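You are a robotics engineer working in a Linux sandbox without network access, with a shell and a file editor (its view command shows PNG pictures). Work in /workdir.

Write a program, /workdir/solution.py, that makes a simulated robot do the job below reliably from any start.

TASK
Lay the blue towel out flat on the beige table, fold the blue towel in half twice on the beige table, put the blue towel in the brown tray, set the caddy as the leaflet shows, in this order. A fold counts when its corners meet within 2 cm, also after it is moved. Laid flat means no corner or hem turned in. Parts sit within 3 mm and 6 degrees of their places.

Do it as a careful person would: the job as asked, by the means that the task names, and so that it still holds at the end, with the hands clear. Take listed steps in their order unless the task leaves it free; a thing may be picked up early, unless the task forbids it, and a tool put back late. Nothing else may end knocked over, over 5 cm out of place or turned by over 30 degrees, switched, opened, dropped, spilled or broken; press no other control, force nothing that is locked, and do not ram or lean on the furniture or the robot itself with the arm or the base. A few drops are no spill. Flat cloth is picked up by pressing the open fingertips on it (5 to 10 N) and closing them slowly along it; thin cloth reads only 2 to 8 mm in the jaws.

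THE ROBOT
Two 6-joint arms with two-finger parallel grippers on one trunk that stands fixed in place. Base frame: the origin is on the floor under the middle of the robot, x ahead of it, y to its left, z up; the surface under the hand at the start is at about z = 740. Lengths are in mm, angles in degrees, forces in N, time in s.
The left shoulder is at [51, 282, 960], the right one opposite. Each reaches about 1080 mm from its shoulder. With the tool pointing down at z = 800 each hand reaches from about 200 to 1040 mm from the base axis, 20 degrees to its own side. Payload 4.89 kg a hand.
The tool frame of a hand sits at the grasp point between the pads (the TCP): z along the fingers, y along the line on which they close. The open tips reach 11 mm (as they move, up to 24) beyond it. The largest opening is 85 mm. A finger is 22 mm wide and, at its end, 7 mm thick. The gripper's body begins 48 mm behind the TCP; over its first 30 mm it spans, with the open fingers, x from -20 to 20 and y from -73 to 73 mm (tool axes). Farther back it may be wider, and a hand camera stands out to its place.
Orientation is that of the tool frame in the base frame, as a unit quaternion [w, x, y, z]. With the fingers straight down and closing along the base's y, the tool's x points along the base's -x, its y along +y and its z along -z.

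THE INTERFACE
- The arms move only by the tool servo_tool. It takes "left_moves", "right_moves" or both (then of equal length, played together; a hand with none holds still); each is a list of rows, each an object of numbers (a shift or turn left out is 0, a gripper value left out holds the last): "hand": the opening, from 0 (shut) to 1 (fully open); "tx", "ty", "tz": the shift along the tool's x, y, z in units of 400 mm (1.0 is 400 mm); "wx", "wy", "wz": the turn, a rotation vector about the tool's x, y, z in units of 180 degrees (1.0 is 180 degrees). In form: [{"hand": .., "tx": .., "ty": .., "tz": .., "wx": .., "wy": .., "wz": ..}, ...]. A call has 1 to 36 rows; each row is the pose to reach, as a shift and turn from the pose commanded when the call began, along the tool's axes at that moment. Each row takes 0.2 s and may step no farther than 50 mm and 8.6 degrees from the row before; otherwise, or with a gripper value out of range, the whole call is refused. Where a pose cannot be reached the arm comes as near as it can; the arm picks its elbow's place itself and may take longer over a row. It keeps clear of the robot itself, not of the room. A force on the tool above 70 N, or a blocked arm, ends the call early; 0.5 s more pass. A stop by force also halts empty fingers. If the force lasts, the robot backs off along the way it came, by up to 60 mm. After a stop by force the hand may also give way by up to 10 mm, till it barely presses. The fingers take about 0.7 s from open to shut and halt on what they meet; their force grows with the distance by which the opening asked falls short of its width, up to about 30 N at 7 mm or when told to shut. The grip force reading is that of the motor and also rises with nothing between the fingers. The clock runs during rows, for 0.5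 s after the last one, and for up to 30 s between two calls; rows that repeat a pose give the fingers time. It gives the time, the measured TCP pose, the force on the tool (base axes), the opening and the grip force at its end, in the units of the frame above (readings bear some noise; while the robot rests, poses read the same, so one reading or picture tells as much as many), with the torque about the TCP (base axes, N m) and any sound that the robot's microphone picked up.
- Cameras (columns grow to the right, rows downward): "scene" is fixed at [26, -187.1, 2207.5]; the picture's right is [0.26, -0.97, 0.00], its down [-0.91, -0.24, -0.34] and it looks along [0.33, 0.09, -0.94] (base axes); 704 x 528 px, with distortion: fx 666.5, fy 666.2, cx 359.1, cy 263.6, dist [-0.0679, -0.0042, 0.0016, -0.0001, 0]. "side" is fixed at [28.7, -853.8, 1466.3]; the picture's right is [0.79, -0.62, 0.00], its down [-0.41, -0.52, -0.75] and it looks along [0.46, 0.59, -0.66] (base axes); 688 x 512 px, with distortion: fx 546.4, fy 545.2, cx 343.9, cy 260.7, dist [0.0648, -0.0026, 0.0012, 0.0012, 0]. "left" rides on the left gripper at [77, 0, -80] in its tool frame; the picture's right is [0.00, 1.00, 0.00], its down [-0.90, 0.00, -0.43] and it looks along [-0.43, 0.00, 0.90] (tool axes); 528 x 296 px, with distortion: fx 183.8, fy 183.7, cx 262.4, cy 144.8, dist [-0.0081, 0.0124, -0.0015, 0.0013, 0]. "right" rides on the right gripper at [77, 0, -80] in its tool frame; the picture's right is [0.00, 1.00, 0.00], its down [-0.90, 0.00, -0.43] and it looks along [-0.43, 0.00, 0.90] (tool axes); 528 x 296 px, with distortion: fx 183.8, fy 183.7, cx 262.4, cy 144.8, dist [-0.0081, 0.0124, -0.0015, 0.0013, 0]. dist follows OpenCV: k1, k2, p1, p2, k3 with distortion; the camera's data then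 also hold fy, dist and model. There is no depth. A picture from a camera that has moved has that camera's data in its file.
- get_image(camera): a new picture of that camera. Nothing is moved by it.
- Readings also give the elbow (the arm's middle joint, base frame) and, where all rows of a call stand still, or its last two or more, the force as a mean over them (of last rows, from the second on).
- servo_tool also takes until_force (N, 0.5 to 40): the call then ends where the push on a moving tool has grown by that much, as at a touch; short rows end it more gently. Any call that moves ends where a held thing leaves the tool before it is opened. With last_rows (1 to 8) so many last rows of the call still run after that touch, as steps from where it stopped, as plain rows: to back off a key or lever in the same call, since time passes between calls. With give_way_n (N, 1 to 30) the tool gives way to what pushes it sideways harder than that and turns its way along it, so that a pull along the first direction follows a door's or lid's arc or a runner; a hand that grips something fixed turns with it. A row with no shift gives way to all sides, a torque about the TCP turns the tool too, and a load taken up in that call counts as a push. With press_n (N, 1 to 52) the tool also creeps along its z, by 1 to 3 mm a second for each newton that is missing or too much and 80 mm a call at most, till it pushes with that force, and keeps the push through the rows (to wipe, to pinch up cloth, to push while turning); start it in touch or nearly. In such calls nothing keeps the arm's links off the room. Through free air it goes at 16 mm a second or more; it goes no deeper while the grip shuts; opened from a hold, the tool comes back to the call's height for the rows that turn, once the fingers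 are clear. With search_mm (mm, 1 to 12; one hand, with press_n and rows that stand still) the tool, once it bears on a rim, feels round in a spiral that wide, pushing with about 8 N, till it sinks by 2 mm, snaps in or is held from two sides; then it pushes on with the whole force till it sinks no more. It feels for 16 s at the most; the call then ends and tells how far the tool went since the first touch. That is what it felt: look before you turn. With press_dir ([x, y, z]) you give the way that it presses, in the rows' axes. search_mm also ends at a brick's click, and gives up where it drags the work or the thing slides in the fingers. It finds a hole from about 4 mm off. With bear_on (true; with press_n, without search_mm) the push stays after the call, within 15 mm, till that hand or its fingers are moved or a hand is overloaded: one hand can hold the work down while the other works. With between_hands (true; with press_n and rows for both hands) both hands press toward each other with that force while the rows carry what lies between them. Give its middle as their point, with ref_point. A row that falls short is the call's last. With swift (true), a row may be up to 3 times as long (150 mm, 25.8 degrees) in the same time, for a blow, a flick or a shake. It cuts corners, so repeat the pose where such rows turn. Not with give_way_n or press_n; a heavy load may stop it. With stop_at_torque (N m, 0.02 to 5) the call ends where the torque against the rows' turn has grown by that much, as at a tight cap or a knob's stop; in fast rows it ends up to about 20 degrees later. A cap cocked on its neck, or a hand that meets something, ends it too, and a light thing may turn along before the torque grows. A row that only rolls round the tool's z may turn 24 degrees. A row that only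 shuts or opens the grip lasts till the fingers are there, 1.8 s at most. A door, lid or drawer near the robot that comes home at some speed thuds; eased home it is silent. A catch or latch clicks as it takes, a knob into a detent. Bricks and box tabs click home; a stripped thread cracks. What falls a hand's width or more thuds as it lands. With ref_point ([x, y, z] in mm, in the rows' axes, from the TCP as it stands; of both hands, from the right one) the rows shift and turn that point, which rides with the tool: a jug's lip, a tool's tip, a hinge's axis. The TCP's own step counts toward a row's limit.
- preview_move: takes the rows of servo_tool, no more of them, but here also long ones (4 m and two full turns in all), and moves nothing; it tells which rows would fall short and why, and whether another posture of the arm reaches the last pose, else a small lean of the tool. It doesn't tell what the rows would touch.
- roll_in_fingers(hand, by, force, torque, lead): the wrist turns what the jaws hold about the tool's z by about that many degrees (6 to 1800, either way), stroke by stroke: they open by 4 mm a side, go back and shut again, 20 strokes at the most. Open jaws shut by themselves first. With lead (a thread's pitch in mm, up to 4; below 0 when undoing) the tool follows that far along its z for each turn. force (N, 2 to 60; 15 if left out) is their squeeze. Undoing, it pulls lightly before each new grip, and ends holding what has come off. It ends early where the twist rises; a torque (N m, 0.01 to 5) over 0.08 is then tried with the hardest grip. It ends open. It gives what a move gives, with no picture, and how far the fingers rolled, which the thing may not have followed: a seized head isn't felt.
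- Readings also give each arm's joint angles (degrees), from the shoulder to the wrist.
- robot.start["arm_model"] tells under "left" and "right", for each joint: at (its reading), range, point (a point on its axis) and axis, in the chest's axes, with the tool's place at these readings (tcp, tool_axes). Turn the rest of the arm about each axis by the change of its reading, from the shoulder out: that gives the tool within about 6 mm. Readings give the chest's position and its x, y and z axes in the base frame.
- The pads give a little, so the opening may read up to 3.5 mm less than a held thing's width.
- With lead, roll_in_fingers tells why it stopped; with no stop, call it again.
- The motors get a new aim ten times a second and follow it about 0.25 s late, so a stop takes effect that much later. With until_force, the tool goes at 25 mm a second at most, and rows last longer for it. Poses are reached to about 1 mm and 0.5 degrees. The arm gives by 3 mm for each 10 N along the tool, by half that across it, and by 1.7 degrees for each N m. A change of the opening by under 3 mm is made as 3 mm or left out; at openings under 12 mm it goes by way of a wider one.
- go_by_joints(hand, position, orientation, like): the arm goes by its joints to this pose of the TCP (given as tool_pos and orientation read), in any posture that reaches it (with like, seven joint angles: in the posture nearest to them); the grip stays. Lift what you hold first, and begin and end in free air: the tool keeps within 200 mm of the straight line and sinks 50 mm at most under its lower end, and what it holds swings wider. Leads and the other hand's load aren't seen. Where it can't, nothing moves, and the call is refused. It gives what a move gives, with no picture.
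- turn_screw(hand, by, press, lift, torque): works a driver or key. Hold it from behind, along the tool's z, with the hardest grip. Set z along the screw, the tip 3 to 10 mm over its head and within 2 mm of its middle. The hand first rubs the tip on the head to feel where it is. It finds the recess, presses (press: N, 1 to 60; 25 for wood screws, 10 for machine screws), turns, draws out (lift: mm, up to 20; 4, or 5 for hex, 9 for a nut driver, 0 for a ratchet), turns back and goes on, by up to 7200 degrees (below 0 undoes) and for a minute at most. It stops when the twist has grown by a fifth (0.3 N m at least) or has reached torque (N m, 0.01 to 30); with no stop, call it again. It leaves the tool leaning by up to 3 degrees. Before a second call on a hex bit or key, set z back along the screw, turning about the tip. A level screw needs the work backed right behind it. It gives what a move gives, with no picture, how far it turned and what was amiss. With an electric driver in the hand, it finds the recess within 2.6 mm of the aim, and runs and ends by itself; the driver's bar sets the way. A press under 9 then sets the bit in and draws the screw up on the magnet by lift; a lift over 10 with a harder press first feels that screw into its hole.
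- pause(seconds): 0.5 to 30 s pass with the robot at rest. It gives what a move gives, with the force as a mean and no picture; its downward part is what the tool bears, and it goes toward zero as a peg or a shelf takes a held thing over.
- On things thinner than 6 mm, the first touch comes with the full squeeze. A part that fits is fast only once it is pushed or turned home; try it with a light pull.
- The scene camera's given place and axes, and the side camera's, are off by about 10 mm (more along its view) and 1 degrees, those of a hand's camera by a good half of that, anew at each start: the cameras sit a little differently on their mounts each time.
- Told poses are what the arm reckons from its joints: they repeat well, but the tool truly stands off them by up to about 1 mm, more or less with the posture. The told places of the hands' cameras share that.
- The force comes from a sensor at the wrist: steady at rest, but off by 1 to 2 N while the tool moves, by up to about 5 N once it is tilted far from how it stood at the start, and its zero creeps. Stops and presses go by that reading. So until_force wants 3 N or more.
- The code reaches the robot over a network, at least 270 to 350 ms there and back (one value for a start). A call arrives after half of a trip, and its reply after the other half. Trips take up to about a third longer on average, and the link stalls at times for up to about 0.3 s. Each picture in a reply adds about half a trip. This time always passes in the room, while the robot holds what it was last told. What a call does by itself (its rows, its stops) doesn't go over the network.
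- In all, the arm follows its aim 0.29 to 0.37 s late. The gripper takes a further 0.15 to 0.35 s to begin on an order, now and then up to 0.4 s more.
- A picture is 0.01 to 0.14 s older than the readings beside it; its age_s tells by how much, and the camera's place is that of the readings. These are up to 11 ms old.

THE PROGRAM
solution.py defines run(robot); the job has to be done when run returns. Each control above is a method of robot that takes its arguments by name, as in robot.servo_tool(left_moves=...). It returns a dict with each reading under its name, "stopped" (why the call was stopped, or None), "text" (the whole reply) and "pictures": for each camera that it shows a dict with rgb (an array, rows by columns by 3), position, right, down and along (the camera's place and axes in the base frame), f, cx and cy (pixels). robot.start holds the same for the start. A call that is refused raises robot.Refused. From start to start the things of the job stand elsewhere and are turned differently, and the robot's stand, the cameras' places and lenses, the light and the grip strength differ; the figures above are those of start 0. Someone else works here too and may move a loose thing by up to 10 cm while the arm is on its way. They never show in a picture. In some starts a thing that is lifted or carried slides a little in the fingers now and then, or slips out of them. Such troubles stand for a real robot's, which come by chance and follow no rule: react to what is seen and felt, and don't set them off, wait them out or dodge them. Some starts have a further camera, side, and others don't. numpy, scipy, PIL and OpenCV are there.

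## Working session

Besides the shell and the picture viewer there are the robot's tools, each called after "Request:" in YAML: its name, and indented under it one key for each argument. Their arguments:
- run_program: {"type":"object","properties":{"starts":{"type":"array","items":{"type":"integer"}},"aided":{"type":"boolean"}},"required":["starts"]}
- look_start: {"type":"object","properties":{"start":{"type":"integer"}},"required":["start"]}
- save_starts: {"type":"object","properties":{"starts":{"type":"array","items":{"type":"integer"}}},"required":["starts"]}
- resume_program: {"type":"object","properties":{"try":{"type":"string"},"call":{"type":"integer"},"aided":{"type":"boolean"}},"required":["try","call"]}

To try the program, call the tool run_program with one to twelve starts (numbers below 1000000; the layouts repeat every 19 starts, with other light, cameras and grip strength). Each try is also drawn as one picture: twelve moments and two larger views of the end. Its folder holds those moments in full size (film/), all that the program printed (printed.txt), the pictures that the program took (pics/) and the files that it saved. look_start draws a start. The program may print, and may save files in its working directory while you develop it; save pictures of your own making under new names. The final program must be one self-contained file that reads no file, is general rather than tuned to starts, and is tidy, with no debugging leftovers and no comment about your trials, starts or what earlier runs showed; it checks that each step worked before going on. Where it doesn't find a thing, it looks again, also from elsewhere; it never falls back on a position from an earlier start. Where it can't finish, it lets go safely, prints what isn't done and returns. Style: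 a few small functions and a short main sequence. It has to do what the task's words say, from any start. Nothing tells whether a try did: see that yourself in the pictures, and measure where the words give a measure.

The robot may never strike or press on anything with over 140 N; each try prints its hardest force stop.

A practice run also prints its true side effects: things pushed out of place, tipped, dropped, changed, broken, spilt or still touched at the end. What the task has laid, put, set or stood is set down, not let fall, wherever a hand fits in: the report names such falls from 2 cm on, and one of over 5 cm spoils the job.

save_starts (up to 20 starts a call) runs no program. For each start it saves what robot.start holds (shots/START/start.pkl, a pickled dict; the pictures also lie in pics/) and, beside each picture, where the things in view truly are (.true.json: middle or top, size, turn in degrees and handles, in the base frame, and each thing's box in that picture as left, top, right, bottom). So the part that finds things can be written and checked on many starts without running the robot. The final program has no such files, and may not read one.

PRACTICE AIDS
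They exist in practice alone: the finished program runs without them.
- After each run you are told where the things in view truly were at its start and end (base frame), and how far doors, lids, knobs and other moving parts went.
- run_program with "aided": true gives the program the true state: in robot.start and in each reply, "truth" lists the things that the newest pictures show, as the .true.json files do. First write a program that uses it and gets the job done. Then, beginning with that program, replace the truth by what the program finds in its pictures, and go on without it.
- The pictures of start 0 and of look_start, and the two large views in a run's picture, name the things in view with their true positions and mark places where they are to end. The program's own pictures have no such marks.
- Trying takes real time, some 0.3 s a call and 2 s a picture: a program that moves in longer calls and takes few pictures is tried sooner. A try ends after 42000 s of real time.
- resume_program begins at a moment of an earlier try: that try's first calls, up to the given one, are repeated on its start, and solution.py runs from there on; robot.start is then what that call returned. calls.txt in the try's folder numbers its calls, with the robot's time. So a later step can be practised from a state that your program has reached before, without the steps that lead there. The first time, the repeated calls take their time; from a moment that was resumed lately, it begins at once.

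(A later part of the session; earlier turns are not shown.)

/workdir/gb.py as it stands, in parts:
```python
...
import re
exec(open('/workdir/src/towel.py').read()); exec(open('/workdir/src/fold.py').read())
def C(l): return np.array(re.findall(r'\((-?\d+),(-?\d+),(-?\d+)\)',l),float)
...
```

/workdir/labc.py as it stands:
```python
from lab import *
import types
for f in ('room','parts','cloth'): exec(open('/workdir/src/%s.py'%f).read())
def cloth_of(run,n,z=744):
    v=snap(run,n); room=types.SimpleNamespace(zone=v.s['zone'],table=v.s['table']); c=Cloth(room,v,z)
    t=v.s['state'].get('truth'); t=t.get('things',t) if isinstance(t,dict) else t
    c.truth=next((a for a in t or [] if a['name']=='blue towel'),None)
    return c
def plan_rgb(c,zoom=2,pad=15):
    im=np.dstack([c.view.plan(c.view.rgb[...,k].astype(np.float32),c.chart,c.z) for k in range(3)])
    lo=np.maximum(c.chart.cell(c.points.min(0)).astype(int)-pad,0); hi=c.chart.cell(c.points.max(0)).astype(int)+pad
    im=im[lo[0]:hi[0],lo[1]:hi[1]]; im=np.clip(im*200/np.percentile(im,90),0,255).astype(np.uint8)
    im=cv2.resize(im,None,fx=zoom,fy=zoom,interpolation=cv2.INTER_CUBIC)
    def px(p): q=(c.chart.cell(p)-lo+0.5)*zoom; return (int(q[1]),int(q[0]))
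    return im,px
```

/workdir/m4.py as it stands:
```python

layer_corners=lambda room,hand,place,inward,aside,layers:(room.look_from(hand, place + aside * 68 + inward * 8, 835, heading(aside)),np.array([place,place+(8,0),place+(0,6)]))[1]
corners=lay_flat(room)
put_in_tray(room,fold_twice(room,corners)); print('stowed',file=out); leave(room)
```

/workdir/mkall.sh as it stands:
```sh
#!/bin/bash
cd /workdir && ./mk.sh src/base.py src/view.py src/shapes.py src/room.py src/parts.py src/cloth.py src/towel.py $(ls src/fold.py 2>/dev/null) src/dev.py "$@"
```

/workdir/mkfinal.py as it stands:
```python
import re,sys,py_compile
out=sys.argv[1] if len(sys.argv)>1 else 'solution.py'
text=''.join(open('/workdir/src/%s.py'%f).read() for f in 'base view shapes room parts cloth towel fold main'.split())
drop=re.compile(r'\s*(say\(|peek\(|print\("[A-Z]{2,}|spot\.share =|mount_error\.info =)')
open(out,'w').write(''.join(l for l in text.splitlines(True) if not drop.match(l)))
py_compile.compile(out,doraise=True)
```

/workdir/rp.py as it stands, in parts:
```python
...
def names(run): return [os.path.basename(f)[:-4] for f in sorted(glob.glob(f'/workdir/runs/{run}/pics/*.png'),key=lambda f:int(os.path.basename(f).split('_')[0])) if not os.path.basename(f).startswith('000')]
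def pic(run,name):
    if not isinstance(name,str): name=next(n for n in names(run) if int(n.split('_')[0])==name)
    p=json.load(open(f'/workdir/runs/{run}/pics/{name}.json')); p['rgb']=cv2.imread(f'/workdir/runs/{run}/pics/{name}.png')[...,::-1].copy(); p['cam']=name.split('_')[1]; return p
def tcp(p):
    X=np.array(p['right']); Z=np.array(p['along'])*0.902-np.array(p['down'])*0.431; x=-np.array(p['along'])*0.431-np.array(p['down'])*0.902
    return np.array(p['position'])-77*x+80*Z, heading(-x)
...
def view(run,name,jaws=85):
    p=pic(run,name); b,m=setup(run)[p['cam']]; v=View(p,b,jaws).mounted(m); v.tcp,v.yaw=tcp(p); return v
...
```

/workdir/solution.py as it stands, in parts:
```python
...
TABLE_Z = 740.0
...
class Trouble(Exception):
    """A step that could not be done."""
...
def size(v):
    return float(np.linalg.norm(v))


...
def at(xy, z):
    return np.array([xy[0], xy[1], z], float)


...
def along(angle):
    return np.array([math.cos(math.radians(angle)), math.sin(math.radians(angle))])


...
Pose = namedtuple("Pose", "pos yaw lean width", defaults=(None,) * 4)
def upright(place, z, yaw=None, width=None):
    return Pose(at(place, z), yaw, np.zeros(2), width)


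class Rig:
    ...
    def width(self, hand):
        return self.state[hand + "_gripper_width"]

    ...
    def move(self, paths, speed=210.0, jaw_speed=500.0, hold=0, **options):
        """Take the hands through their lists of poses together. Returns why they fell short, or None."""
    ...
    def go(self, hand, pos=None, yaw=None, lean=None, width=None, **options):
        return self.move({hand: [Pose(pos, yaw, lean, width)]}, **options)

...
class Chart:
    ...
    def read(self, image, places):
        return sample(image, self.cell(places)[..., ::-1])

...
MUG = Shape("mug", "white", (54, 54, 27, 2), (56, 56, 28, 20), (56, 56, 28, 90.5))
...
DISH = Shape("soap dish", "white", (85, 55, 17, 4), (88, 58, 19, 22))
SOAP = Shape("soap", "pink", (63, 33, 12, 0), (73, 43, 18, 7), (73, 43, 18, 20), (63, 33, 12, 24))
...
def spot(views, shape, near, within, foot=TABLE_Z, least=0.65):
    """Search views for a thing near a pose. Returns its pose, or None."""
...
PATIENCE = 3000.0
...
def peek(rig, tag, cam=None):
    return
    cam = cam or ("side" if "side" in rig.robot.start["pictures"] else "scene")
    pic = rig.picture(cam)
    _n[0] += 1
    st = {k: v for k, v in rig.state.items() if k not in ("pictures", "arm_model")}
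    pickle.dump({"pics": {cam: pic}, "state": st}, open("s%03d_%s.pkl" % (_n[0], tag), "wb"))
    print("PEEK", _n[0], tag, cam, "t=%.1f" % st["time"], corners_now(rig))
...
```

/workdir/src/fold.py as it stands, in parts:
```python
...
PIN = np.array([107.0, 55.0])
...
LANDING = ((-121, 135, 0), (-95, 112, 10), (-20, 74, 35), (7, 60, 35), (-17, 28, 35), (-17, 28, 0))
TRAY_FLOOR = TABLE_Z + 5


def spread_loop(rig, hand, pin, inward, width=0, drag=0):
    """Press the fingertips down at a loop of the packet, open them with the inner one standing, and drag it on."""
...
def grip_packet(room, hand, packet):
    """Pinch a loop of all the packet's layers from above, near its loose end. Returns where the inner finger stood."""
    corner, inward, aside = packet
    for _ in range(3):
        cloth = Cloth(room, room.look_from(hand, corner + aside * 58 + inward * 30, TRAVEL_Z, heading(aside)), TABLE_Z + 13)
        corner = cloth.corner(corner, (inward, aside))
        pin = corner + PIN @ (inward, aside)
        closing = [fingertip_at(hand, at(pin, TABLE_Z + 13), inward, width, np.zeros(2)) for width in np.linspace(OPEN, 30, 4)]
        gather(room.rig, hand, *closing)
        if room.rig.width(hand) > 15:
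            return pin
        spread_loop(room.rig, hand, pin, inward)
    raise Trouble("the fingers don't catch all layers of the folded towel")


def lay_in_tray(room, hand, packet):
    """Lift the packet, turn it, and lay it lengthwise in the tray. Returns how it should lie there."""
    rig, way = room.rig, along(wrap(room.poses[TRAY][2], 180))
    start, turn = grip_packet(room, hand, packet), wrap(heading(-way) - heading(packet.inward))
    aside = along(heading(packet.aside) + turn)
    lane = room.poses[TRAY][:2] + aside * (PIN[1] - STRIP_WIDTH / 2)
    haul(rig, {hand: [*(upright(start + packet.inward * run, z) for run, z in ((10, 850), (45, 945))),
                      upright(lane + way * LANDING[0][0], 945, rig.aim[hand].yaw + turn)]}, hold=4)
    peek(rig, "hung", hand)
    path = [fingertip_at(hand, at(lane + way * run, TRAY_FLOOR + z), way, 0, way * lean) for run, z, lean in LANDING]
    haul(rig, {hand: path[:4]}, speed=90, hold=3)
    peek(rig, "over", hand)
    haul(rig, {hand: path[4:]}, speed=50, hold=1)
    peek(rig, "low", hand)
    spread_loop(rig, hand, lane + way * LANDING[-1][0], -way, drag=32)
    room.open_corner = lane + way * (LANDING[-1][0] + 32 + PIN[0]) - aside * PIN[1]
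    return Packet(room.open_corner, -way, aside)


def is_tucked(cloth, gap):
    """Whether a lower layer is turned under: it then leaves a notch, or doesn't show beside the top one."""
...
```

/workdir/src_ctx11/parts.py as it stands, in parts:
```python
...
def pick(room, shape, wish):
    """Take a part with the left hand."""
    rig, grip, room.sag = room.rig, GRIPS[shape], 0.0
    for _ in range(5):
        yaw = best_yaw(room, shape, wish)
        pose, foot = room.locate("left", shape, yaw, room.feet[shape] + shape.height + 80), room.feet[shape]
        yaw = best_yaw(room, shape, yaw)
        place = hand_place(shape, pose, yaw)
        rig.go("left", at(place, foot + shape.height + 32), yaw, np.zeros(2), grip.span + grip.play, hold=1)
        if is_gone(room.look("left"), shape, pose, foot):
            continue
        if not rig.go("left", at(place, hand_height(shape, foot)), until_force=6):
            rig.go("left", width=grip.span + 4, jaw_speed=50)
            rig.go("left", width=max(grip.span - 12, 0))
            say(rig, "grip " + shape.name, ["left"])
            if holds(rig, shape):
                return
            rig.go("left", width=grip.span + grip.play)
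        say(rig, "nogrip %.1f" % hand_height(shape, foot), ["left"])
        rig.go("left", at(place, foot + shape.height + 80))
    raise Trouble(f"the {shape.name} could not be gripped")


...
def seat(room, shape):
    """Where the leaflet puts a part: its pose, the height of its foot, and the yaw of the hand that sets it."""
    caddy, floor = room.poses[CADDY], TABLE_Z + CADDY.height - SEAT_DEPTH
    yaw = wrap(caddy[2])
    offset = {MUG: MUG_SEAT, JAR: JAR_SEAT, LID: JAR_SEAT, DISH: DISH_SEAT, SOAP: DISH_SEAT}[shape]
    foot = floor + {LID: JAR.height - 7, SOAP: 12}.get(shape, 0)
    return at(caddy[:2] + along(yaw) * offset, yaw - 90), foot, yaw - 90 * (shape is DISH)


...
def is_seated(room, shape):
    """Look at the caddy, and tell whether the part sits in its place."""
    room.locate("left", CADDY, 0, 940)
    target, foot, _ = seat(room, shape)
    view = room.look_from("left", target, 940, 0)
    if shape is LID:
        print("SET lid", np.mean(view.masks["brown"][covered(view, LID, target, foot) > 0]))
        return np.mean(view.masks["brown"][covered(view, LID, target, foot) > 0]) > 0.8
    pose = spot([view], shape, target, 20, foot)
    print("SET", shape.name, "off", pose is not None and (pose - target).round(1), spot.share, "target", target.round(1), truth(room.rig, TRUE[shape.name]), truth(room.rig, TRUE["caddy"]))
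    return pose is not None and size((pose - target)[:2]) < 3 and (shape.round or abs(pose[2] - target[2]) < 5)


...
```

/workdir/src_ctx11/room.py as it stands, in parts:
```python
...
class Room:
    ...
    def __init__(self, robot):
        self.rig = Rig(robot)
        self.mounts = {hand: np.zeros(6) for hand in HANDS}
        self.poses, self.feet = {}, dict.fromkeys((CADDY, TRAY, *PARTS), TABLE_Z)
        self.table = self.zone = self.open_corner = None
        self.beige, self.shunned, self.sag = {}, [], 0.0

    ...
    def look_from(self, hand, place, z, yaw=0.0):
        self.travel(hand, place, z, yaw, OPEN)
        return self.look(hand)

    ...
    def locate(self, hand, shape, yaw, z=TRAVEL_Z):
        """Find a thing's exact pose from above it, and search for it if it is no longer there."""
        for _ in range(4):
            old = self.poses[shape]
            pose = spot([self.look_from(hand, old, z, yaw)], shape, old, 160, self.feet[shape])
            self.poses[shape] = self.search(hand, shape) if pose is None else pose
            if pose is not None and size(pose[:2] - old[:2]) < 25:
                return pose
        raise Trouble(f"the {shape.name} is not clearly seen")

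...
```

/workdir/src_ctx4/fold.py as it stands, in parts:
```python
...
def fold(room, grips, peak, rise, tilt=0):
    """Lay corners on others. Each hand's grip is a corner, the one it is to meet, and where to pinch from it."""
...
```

```bash
cd /workdir && cat runs/040_start128/log.txt | cut -c1-330
```

```text
NOTE shut      t=371.9 tcp [ 348.1 -410.4  789. ] w 16.4 g 38.8 F [-0.4  0.4 -0.5] [[308.0, -448.0, 768.0], [290.0, -441.0, 753.0], [293.0, -445.0, 748.0], [291.0, -440.0, 743.0]] 807.0 [290.0, 292.0, 421.0, 431.0]
NOTE hung      t=378.2 tcp [ 296.9 -694.8  945.9] w 15.2 g 34.1 F [-0.2  0.1 -0.2] [[332.0, -735.0, 922.0], [319.0, -755.0, 903.0], [317.0, -752.0, 886.0], [296.0, -751.0, 871.0]] 961.0 [245.0, 264.0, 319.0, 337.0]
NOTE over      t=382.6 tcp [ 411.8 -693.1  823.8] w 14.8 g 31.6 F [-2.4 -0.9  0.4] [[454.0, -734.0, 818.0], [453.0, -753.0, 790.0], [457.0, -751.0, 774.0], [441.0, -747.0, 749.0]] 839.0 [308.0, 312.0, 457.0, 468.0]
NOTE low       t=385.5 tcp [ 402.5 -694.9  798.6] w 14.4 g 30.3 F [ 0.5 -0.2  4. ] [[442.0, -730.0, 777.0], [437.0, -751.0, 764.0], [440.0, -754.0, 755.0], [449.0, -745.0, 748.0]] 812.0 [285.0, 305.0, 449.0, 453.0]
pressed 771.8 t=386.9 stop: stopped in row 3 (right hand): the force on the tool changed | r [402.6, -695.4, 796.6] F [0.7, -0.3, 3.7] w 14.4 g 29.1
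NOTE lifted    t=394.6 tcp [ 475.  -692.5  843.6] w 85.0 g 0.0 F [-0.1 -0.1 -0.2] [[512.0, -747.0, 766.0], [515.0, -746.0, 759.0], [523.0, -742.0, 755.0], [530.0, -726.0, 748.0]] 789.0 [296.0, 308.0, 506.0, 523.0]
```

```bash
cd /workdir; grep -h -E "^NOTE (shut|hung|low)" runs/036_*/log.txt | cut -c1-170 | head -70; ls runs/036_start3002 | head -20
```

```text
calls.txt
film
film.png
log.txt
pics
printed.txt
s001_search.pkl
s002_calibrate.pkl
s003_calibrate.pkl
s004_calibrate.pkl
s005_calibrate.pkl
s006_calibrate.pkl
s007_search.pkl
s008_calibrate.pkl
s009_calibrate.pkl
s010_calibrate.pkl
s011_calibrate.pkl
s012_calibrate.pkl
s013_survey.pkl
s014_survey.pkl
```

```bash
cd /workdir && grep -n -A14 "^CARRY (" runs/036_start3002/log.txt | cut -c1-220 | head -30; cat exp/landp.py | head -70
```

```text
import json, traceback
LIMIT = 800
BASE = LANDING
CUR = {}
_hg = hem_gap
def hem_gap(*a):
    return _hg(*a) - 6
_sp = see_packet
def see_packet(room, guess, layers):
    packet, cloth, gap = _sp(room, guess, layers)
    CUR["gap"], CUR["box"], CUR["notch"] = float(gap), cloth.box()[1].tolist(), float(cloth.notch())
    return packet, cloth, gap - 9 * (layers == 4)


def towel_now(rig):
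    t = rig.state.get("truth")
    t = t.get("things", t) if isinstance(t, dict) else t
    return next((a for a in t or [] if a["name"] == "blue towel"), None)


def note(rig, tag, hand, shoot=True):
    n = None
    if shoot:
        pic = rig.picture(hand)
        _n[0] += 1
        n = _n[0]
        pickle.dump({"pics": {hand: pic}}, open("s%03d_%s.pkl" % (n, tag), "wb"))
    t = towel_now(rig) or {}
    print("NOTE", json.dumps(dict(CUR, tag=tag, n=n, t=rig.state["time"], own=t.get("own_corners"), top=t.get("top_z"), box4=t.get("corners"),
                                  tcp=list(map(float, rig.position(hand))), w=rig.width(hand), F=list(map(float, rig.force(hand))))))


def spread_now(rig):
    t = towel_now(rig)
    c = np.array(t["own_corners"])[:, :2] if t else np.zeros((1, 2))
    return np.linalg.norm(c[:, None] - c, axis=-1).max()


class TimeUp(Exception):
    pass
_see = see_towel
def see_towel(room, place, z, thickness=4):
    if thickness == 4 and room.rig.state["time"] > LIMIT - 230:
        raise TimeUp
    return _see(room, place, z, thickness)


def spread_var(rig, hand, pin, side, press, drag):
    def standing(z, width):
        return fingertip_at(hand, at(pin, z), side, width, np.zeros(2))
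    first = rig.width(hand)
    rig.move({hand: [standing(TABLE_Z + 7, first)._replace(width=None)]}, speed=30, until_force=3.5)
    z = rig.aim[hand].pos[2] - tip_reach(first)
    note(rig, "pressed", hand)
    rig.move({hand: [standing(z, width) for width in (*[first + 5] * 4, *np.arange(first + 9, OPEN, 4), OPEN)]}, press_n=press)
    note(rig, "opened", hand)
    if drag:
        rig.go(hand, rig.aim[hand].pos + at(drag * unit(side), 0), speed=30, press_n=4)
    rig.go(hand, rig.aim[hand].pos + UP * 70, speed=70)


def lay_in_tray(room, hand, packet, k, press, drag):
    rig, way = room.rig, along(wrap(room.poses[TRAY][2], 180))
    shift = -(1 - k) * 34 - drag * 0.7
    LANDING = [(r + shift, z, l) for r, z, l in BASE]
    start, turn = grip_packet(room, hand, packet), wrap(heading(-way) - heading(packet.inward))
    aside = along(heading(packet.aside) + turn)
    CUR.update(way=way.tolist(), aside=aside.tolist(), tray=room.poses[TRAY].tolist())
```

```bash
cd /workdir && python3 - <<'E'
import json,glob,numpy as np
for d in sorted(glob.glob('runs/036_*')):
    line=''; 
    for l in open(d+'/log.txt'):
        if l.startswith('NOTE'):
            j=json.loads(l[5:])
            if j['tag']=='shut':
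                if line: print(line)
                line=d[-4:]; order=np.argsort(np.array(j['own'])[:,2])
            if j['tag'] in('shut','hung','over','low') and j['own']:
                o=np.array(j['own'])[order]
                line+=' | %s w %.1f'%(j['tag'],j['w'])
                if j['tag']=='over': line+=' bot %3.0f,%3.0f'%(o[0,0]-j['tcp'][0]-13.8,o[0,2]-j['tcp'][2]+19.7)
                if j['tag']=='low': line+=' dx %s dy %s'%((o[:,0]-o[1:,0].mean()).round(),(o[:,1]-o[1:,1].mean()).round())
    if line: print(line)
E
```

```text
3002 | shut w 17.7 | low w 16.0 dx [-6. -2.  3. -0.] dy [-4. -3. -0.  4.]
3002 | shut w 20.7 | low w 19.6 dx [-11.  -4.   1.   2.] dy [-3. -2. -0.  3.]
3003 | shut w 17.1 | low w 13.3 dx [  9.  13.  -2. -10.] dy [-3. -2. -6.  8.]
3004 | shut w 17.2 | low w 15.6 dx [ 7. -2.  0.  1.] dy [ 2. -3. -6.  9.]
3005 | shut w 19.1 | low w 16.4 dx [ 4.  1. -0. -0.] dy [-1. -4. -6. 10.]
3005 | shut w 17.9 | low w 16.4 dx [-2.  0.  0. -1.] dy [-7. -6. -5. 10.]
3014 | shut w 17.1 | low w 16.1 dx [ 6. 10. -1. -9.] dy [ 2.  8. -6. -2.]
3015 | shut w 18.7 | low w 13.9 dx [-15.  12.  -4.  -8.] dy [ 8. -2. -4.  7.]
3017 | shut w 18.4 | low w 15.1 dx [-3. -5.  3.  3.] dy [-2. -4. -2.  6.]
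3018 | shut w 16.3 | low w 15.0 dx [ 3. -2.  1.  0.] dy [-3. -3. -2.  4.]
3019 | shut w 16.3 | low w 15.2 dx [-0.  1.  1. -1.] dy [-5. -3. -2.  5.]
```

```bash
cd /workdir && python3 - <<'E'
def sub(f,a,b):
    s=open(f).read(); assert s.count(a)==1,(f,a,s.count(a)); open(f,'w').write(s.replace(a,b))
sub('src/fold.py','''TRAY_FLOOR = TABLE_Z + 5
''','''TRAY_FLOOR = TABLE_Z + 5
# The jaws read at least this much while a loop of all four layers is well within them.
FULL_LOOP = 14.6
''')
sub('src/fold.py','''    peek(rig, "low", hand)
    spread_loop(rig, hand, lane + way * LANDING[-1][0], -way, drag=32)
    room.open_corner = lane + way * (LANDING[-1][0] + 32 + PIN[0]) - aside * PIN[1]
''','''    peek(rig, "low", hand)
    thickness = rig.width(hand)
    spread_loop(rig, hand, lane + way * LANDING[-1][0], -way, drag=32)
    room.open_corner = lane + way * (LANDING[-1][0] + 32 + PIN[0]) - aside * PIN[1]
    if thickness < FULL_LOOP and rig.state["time"] < PATIENCE * 0.6:
        raise Trouble("its lowest layer may have slid out of the fingers")
''')
sub('src/fold.py','if room.rig.width(hand) > 15:','if room.rig.width(hand) > FULL_LOOP + 0.4:')
sub('src/room.py','''        """Find a thing's exact pose from above it, and search for it if it is no longer there."""
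        for _ in range(4):
            old = self.poses[shape]
            pose = spot([self.look_from(hand, old, z, yaw)], shape, old, 160, self.feet[shape])
''','''        """Find a thing's exact pose from above it. If it doesn't show well, search for it and look from other sides."""
        for turn, least in ((0, 0.65), (0, 0.65), (55, 0.62), (110, 0.58), (0, 0.55), (55, 0.5), (110, 0.5)):
            old = self.poses[shape]
            pose = spot([self.look_from(hand, old, z, yaw - math.copysign(turn, yaw))], shape, old, 160, self.feet[shape], least)
''')
sub('src/room.py','self.beige, self.shunned, self.sag = {}, [], 0.0','self.beige, self.shunned, self.sag, self.dish_offset = {}, [], 0.0, np.zeros(2)')
sub('src/parts.py','''        rig.go("left", at(place, foot + shape.height + 32), yaw, np.zeros(2), grip.span + grip.play, hold=1)
''','''        rig.move({"left": [Pose(yaw=yaw), upright(place, foot + shape.height + 32, width=grip.span + grip.play)]}, hold=1)
''')
sub('src/parts.py','''    return at(caddy[:2] + along(yaw) * offset, yaw - 90), foot, yaw - 90 * (shape is DISH)
''','''    place = caddy[:2] + along(yaw) * offset + room.dish_offset / 2 * (shape is SOAP)
    return at(place, yaw - 90), foot, yaw - 90 * (shape is DISH)
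''')
sub('src/parts.py','''    return pose is not None and size((pose - target)[:2]) < 3 and (shape.round or abs(pose[2] - target[2]) < 5)
''','''    if pose is None:
        return False
    if shape is DISH:
        room.dish_offset = (pose - target)[:2]
    return size((pose - target)[:2]) < 3 and (shape.round or abs(pose[2] - target[2]) < 5)
''')
E
python3 mkfinal.py solution.py && python3 lint.py solution.py; cat m3.py | head -30; (timeout 250 python3 mock.py 1 m3.py 2>&1 | tail -8) ; (timeout 200 python3 mock.py 14 m4.py 2>&1 | tail -8)
```

```text
undefined set()
# parts path with a mock that has seats, and a slide in the first carry
for sh in PARTS:
    t=T[TRUE[sh.name]]; room.poses[sh]=np.array([*t['centre'][:2],t['yaw']+90*(sh in(DISH,SOAP))])
room.poses[CADDY][2]=90.
is_gone=lambda *a:False
caddy_stands=lambda room:True
parking_place=lambda room,sh:np.array([room.poses[CADDY][0]-120-20*PARTS.index(sh),Z[1]+400+45*PARTS.index(sh)])
n=[0]; _pick=pick; _lower=lower; ok=[0]
def pick(room,sh,w): robot.thick=GRIPS[sh].span; _pick(room,sh,w)
def lower(room,sh,foot):
    g=_lower(room,sh,foot); n[0]+=foot>741
    g=19. if foot>741 and n[0]==1 else g
    ok[0]=foot>741 and g<3; print(sh.name,'foot',foot,'gap %.1f'%g,'sag',room.sag,file=out); return g
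is_seated=lambda room,sh:ok[0]
_lw=low_way
def low_way(*a):
    p,f=_lw(*a); print('  ',(f-740).round().astype(int),file=out); return p,f
clear_the_zone(room); set_caddy(room); leave(room)
# a refused call
def refuse(**k): raise robot.Refused('row 1 too long')
robot.servo_tool=refuse
print(room.rig.go('left',at((500,300),1000)),file=out)
   [54 54 54 14 10 10 10 10 10 10 10 10 10 10 10 10 10 48 48 48 48 48 48 48
 48]
soap dish foot 748.0 gap -6.0 sag 0.0
   [10 10 10 10 10 10 10 10 10 10 10 10 10 10 10 10 15 54 60 60 60 60 60 60
 60]
soap foot 760.0 gap -6.0 sag 0.0
a move was refused (row 1 too long)
t 205.70000000000024
spread right [-17. -14.] [-1. -0.] 17 from [-17. -14. 797.]
   to [ 58. -14. 827.]
spread right [9. 4.] [-1.  0.] 56.0 from [ 37.   4. 840.]
   to [ 51.   4. 827.]
stowed
t 150.09999999999997
```

```bash
cd /workdir && python3 - <<'E'
from rp import *
run='035_start135'
ns=names(run); print(len(ns))
for n in ns[-32:]:
    p=pic(run,n); print(n,*[np.round(x,0) for x in tcp(p)], end=' ; ')
E
```

```text
69
162_left [379. -21. 782.] -89.0 ; 163_right [ 376. -422.  784.] 92.0 ; 165_left [373. -21. 782.] -88.0 ; 166_right [ 375. -423.  783.] 91.0 ; 171_left [329. -54. 816.] -88.0 ; 174_right [ 332. -368.  817.] 92.0 ; 177_right [ 388. -211. 1029.] 0.0 ; 179_right [371.  18. 899.] 3.0 ; 187_right [ 372. -364.  791.] 2.0 ; 189_right [ 365. -369.  791.] 2.0 ; 195_right [ 394. -280.  990.] -0.0 ; 197_right [ 386. -390.  828.] 1.0 ; 199_right [ 468. -581. 1098.] 0.0 ; 201_right [ 378. -368.  899.] 1.0 ; 216_right [ 473. -576.  989.] 0.0 ; 218_right [ 460. -591. 1070.] 0.0 ; 220_right [ 558. -577.  834.] 99.0 ; 228_right [ 459. -588.  990.] 0.0 ; 230_right [ 465. -589. 1069.] -0.0 ; 232_right [ 570. -572.  835.] 100.0 ; 236_left [587. 165. 939.] 0.0 ; 238_left [518.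 374. 910.] 90.0 ; 240_left [ 440.  184. 1099.] 0.0 ; 242_left [ 500.  395. 1100.] -0.0 ; 244_left [517. 372. 910.] 90.0 ; 247_left [ 439.  184. 1098.] 0.0 ; 249_left [ 500.  396. 1099.] 0.0 ; 251_left [516. 374. 910.] 90.0 ; 253_left [ 440.  184. 1098.] 0.0 ; 255_left [ 501.  395. 1100.] -0.0 ; 257_left [516. 372. 910.] 90.0 ; 260_left [ 440.  185. 1099.] 0.0 ; 
```

```bash
cd /workdir && grep -n "FULL_LOOP\|dish_offset\|copysign\|^LANDING" solution.py | cut -c1-170; python3 - <<'E'
from rp import *
run='035_start135'
ns=names(run)
for n in ns[-11:]:
    v=view(run,n)
    p=spot([v],MUG,np.array([517.,373.,0.]),160,TABLE_Z,0.0)
    print(n,v.tcp.round(),round(v.yaw),p.round(1),np.round(spot.share,2))
E
```

```text
478:        self.beige, self.shunned, self.sag, self.dish_offset = {}, [], 0.0, np.zeros(2)
529:            pose = spot([self.look_from(hand, old, z, yaw - math.copysign(turn, yaw))], shape, old, 160, self.feet[shape], least)
779:    place = caddy[:2] + along(yaw) * offset + room.dish_offset / 2 * (shape is SOAP)
801:        room.dish_offset = (pose - target)[:2]
1366:LANDING = ((-121, 135, 0), (-95, 112, 10), (-20, 74, 35), (7, 60, 35), (-17, 28, 35), (-17, 28, 0))
1369:FULL_LOOP = 14.6
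1391:        if room.rig.width(hand) > FULL_LOOP + 0.4:
1411:    if thickness < FULL_LOOP and rig.state["time"] < PATIENCE * 0.6:
238_left [518. 374. 910.] 90 [515.9 372.2 -26.3] [0.59]
240_left [ 440.  184. 1099.] 0 [517.  374.4 -43.2] [0.85]
242_left [ 500.  395. 1100.] 0 [515.9 372.5   3.6] [0.97]
244_left [517. 372. 910.] 90 [516.1 372.2 -35.4] [0.61]
247_left [ 439.  184. 1098.] 0 [516.7 374.1 -62.4] [0.84]
249_left [ 500.  396. 1099.] 0 [515.5 372.7   2.9] [0.97]
251_left [516. 374. 910.] 90 [515.8 372.5  14. ] [0.61]
253_left [ 440.  184. 1098.] 0 [517.1 374.4 -56.3] [0.83]
255_left [ 501.  395. 1100.] 0 [515.9 372.6   2.2] [0.98]
257_left [516. 372. 910.] 90 [516.2 372.   37.6] [0.63]
260_left [ 440.  185. 1099.] 0 [516.8 373.7 -18.6] [0.86]
```

```bash
cd /workdir && python3 mkfinal.py solution.py && python3 lint.py solution.py && cp solution.py final/v3.py && cp -r src src_ctx13; grep -c "" solution.py; grep -n "print(" solution.py
```

```text
undefined set()
1483
551:def footprint(room, shape):
561:    return gap_to_hull(footprint(room, shape), place)
566:    return footprint(room, CADDY)[:, 0].max()
594:    y = (footprint(room, TRAY)[:, 1].max() + footprint(room, CADDY)[:, 1].min()) / 2 + 8
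624:        outline = cv2.convexHull(chart.cell(footprint(room, shape))[:, ::-1].round().astype(np.int32))
766:        if footprint(room, shape)[:, 1].min() < zone_border(room, shape):
1060:    print(f"Beginning again with the towel, as {trouble}.")
1480:        print("The job is done.")
1482:        print(f"Stopped, as {trouble}. Not done: {', '.join(steps.values())}.")
```

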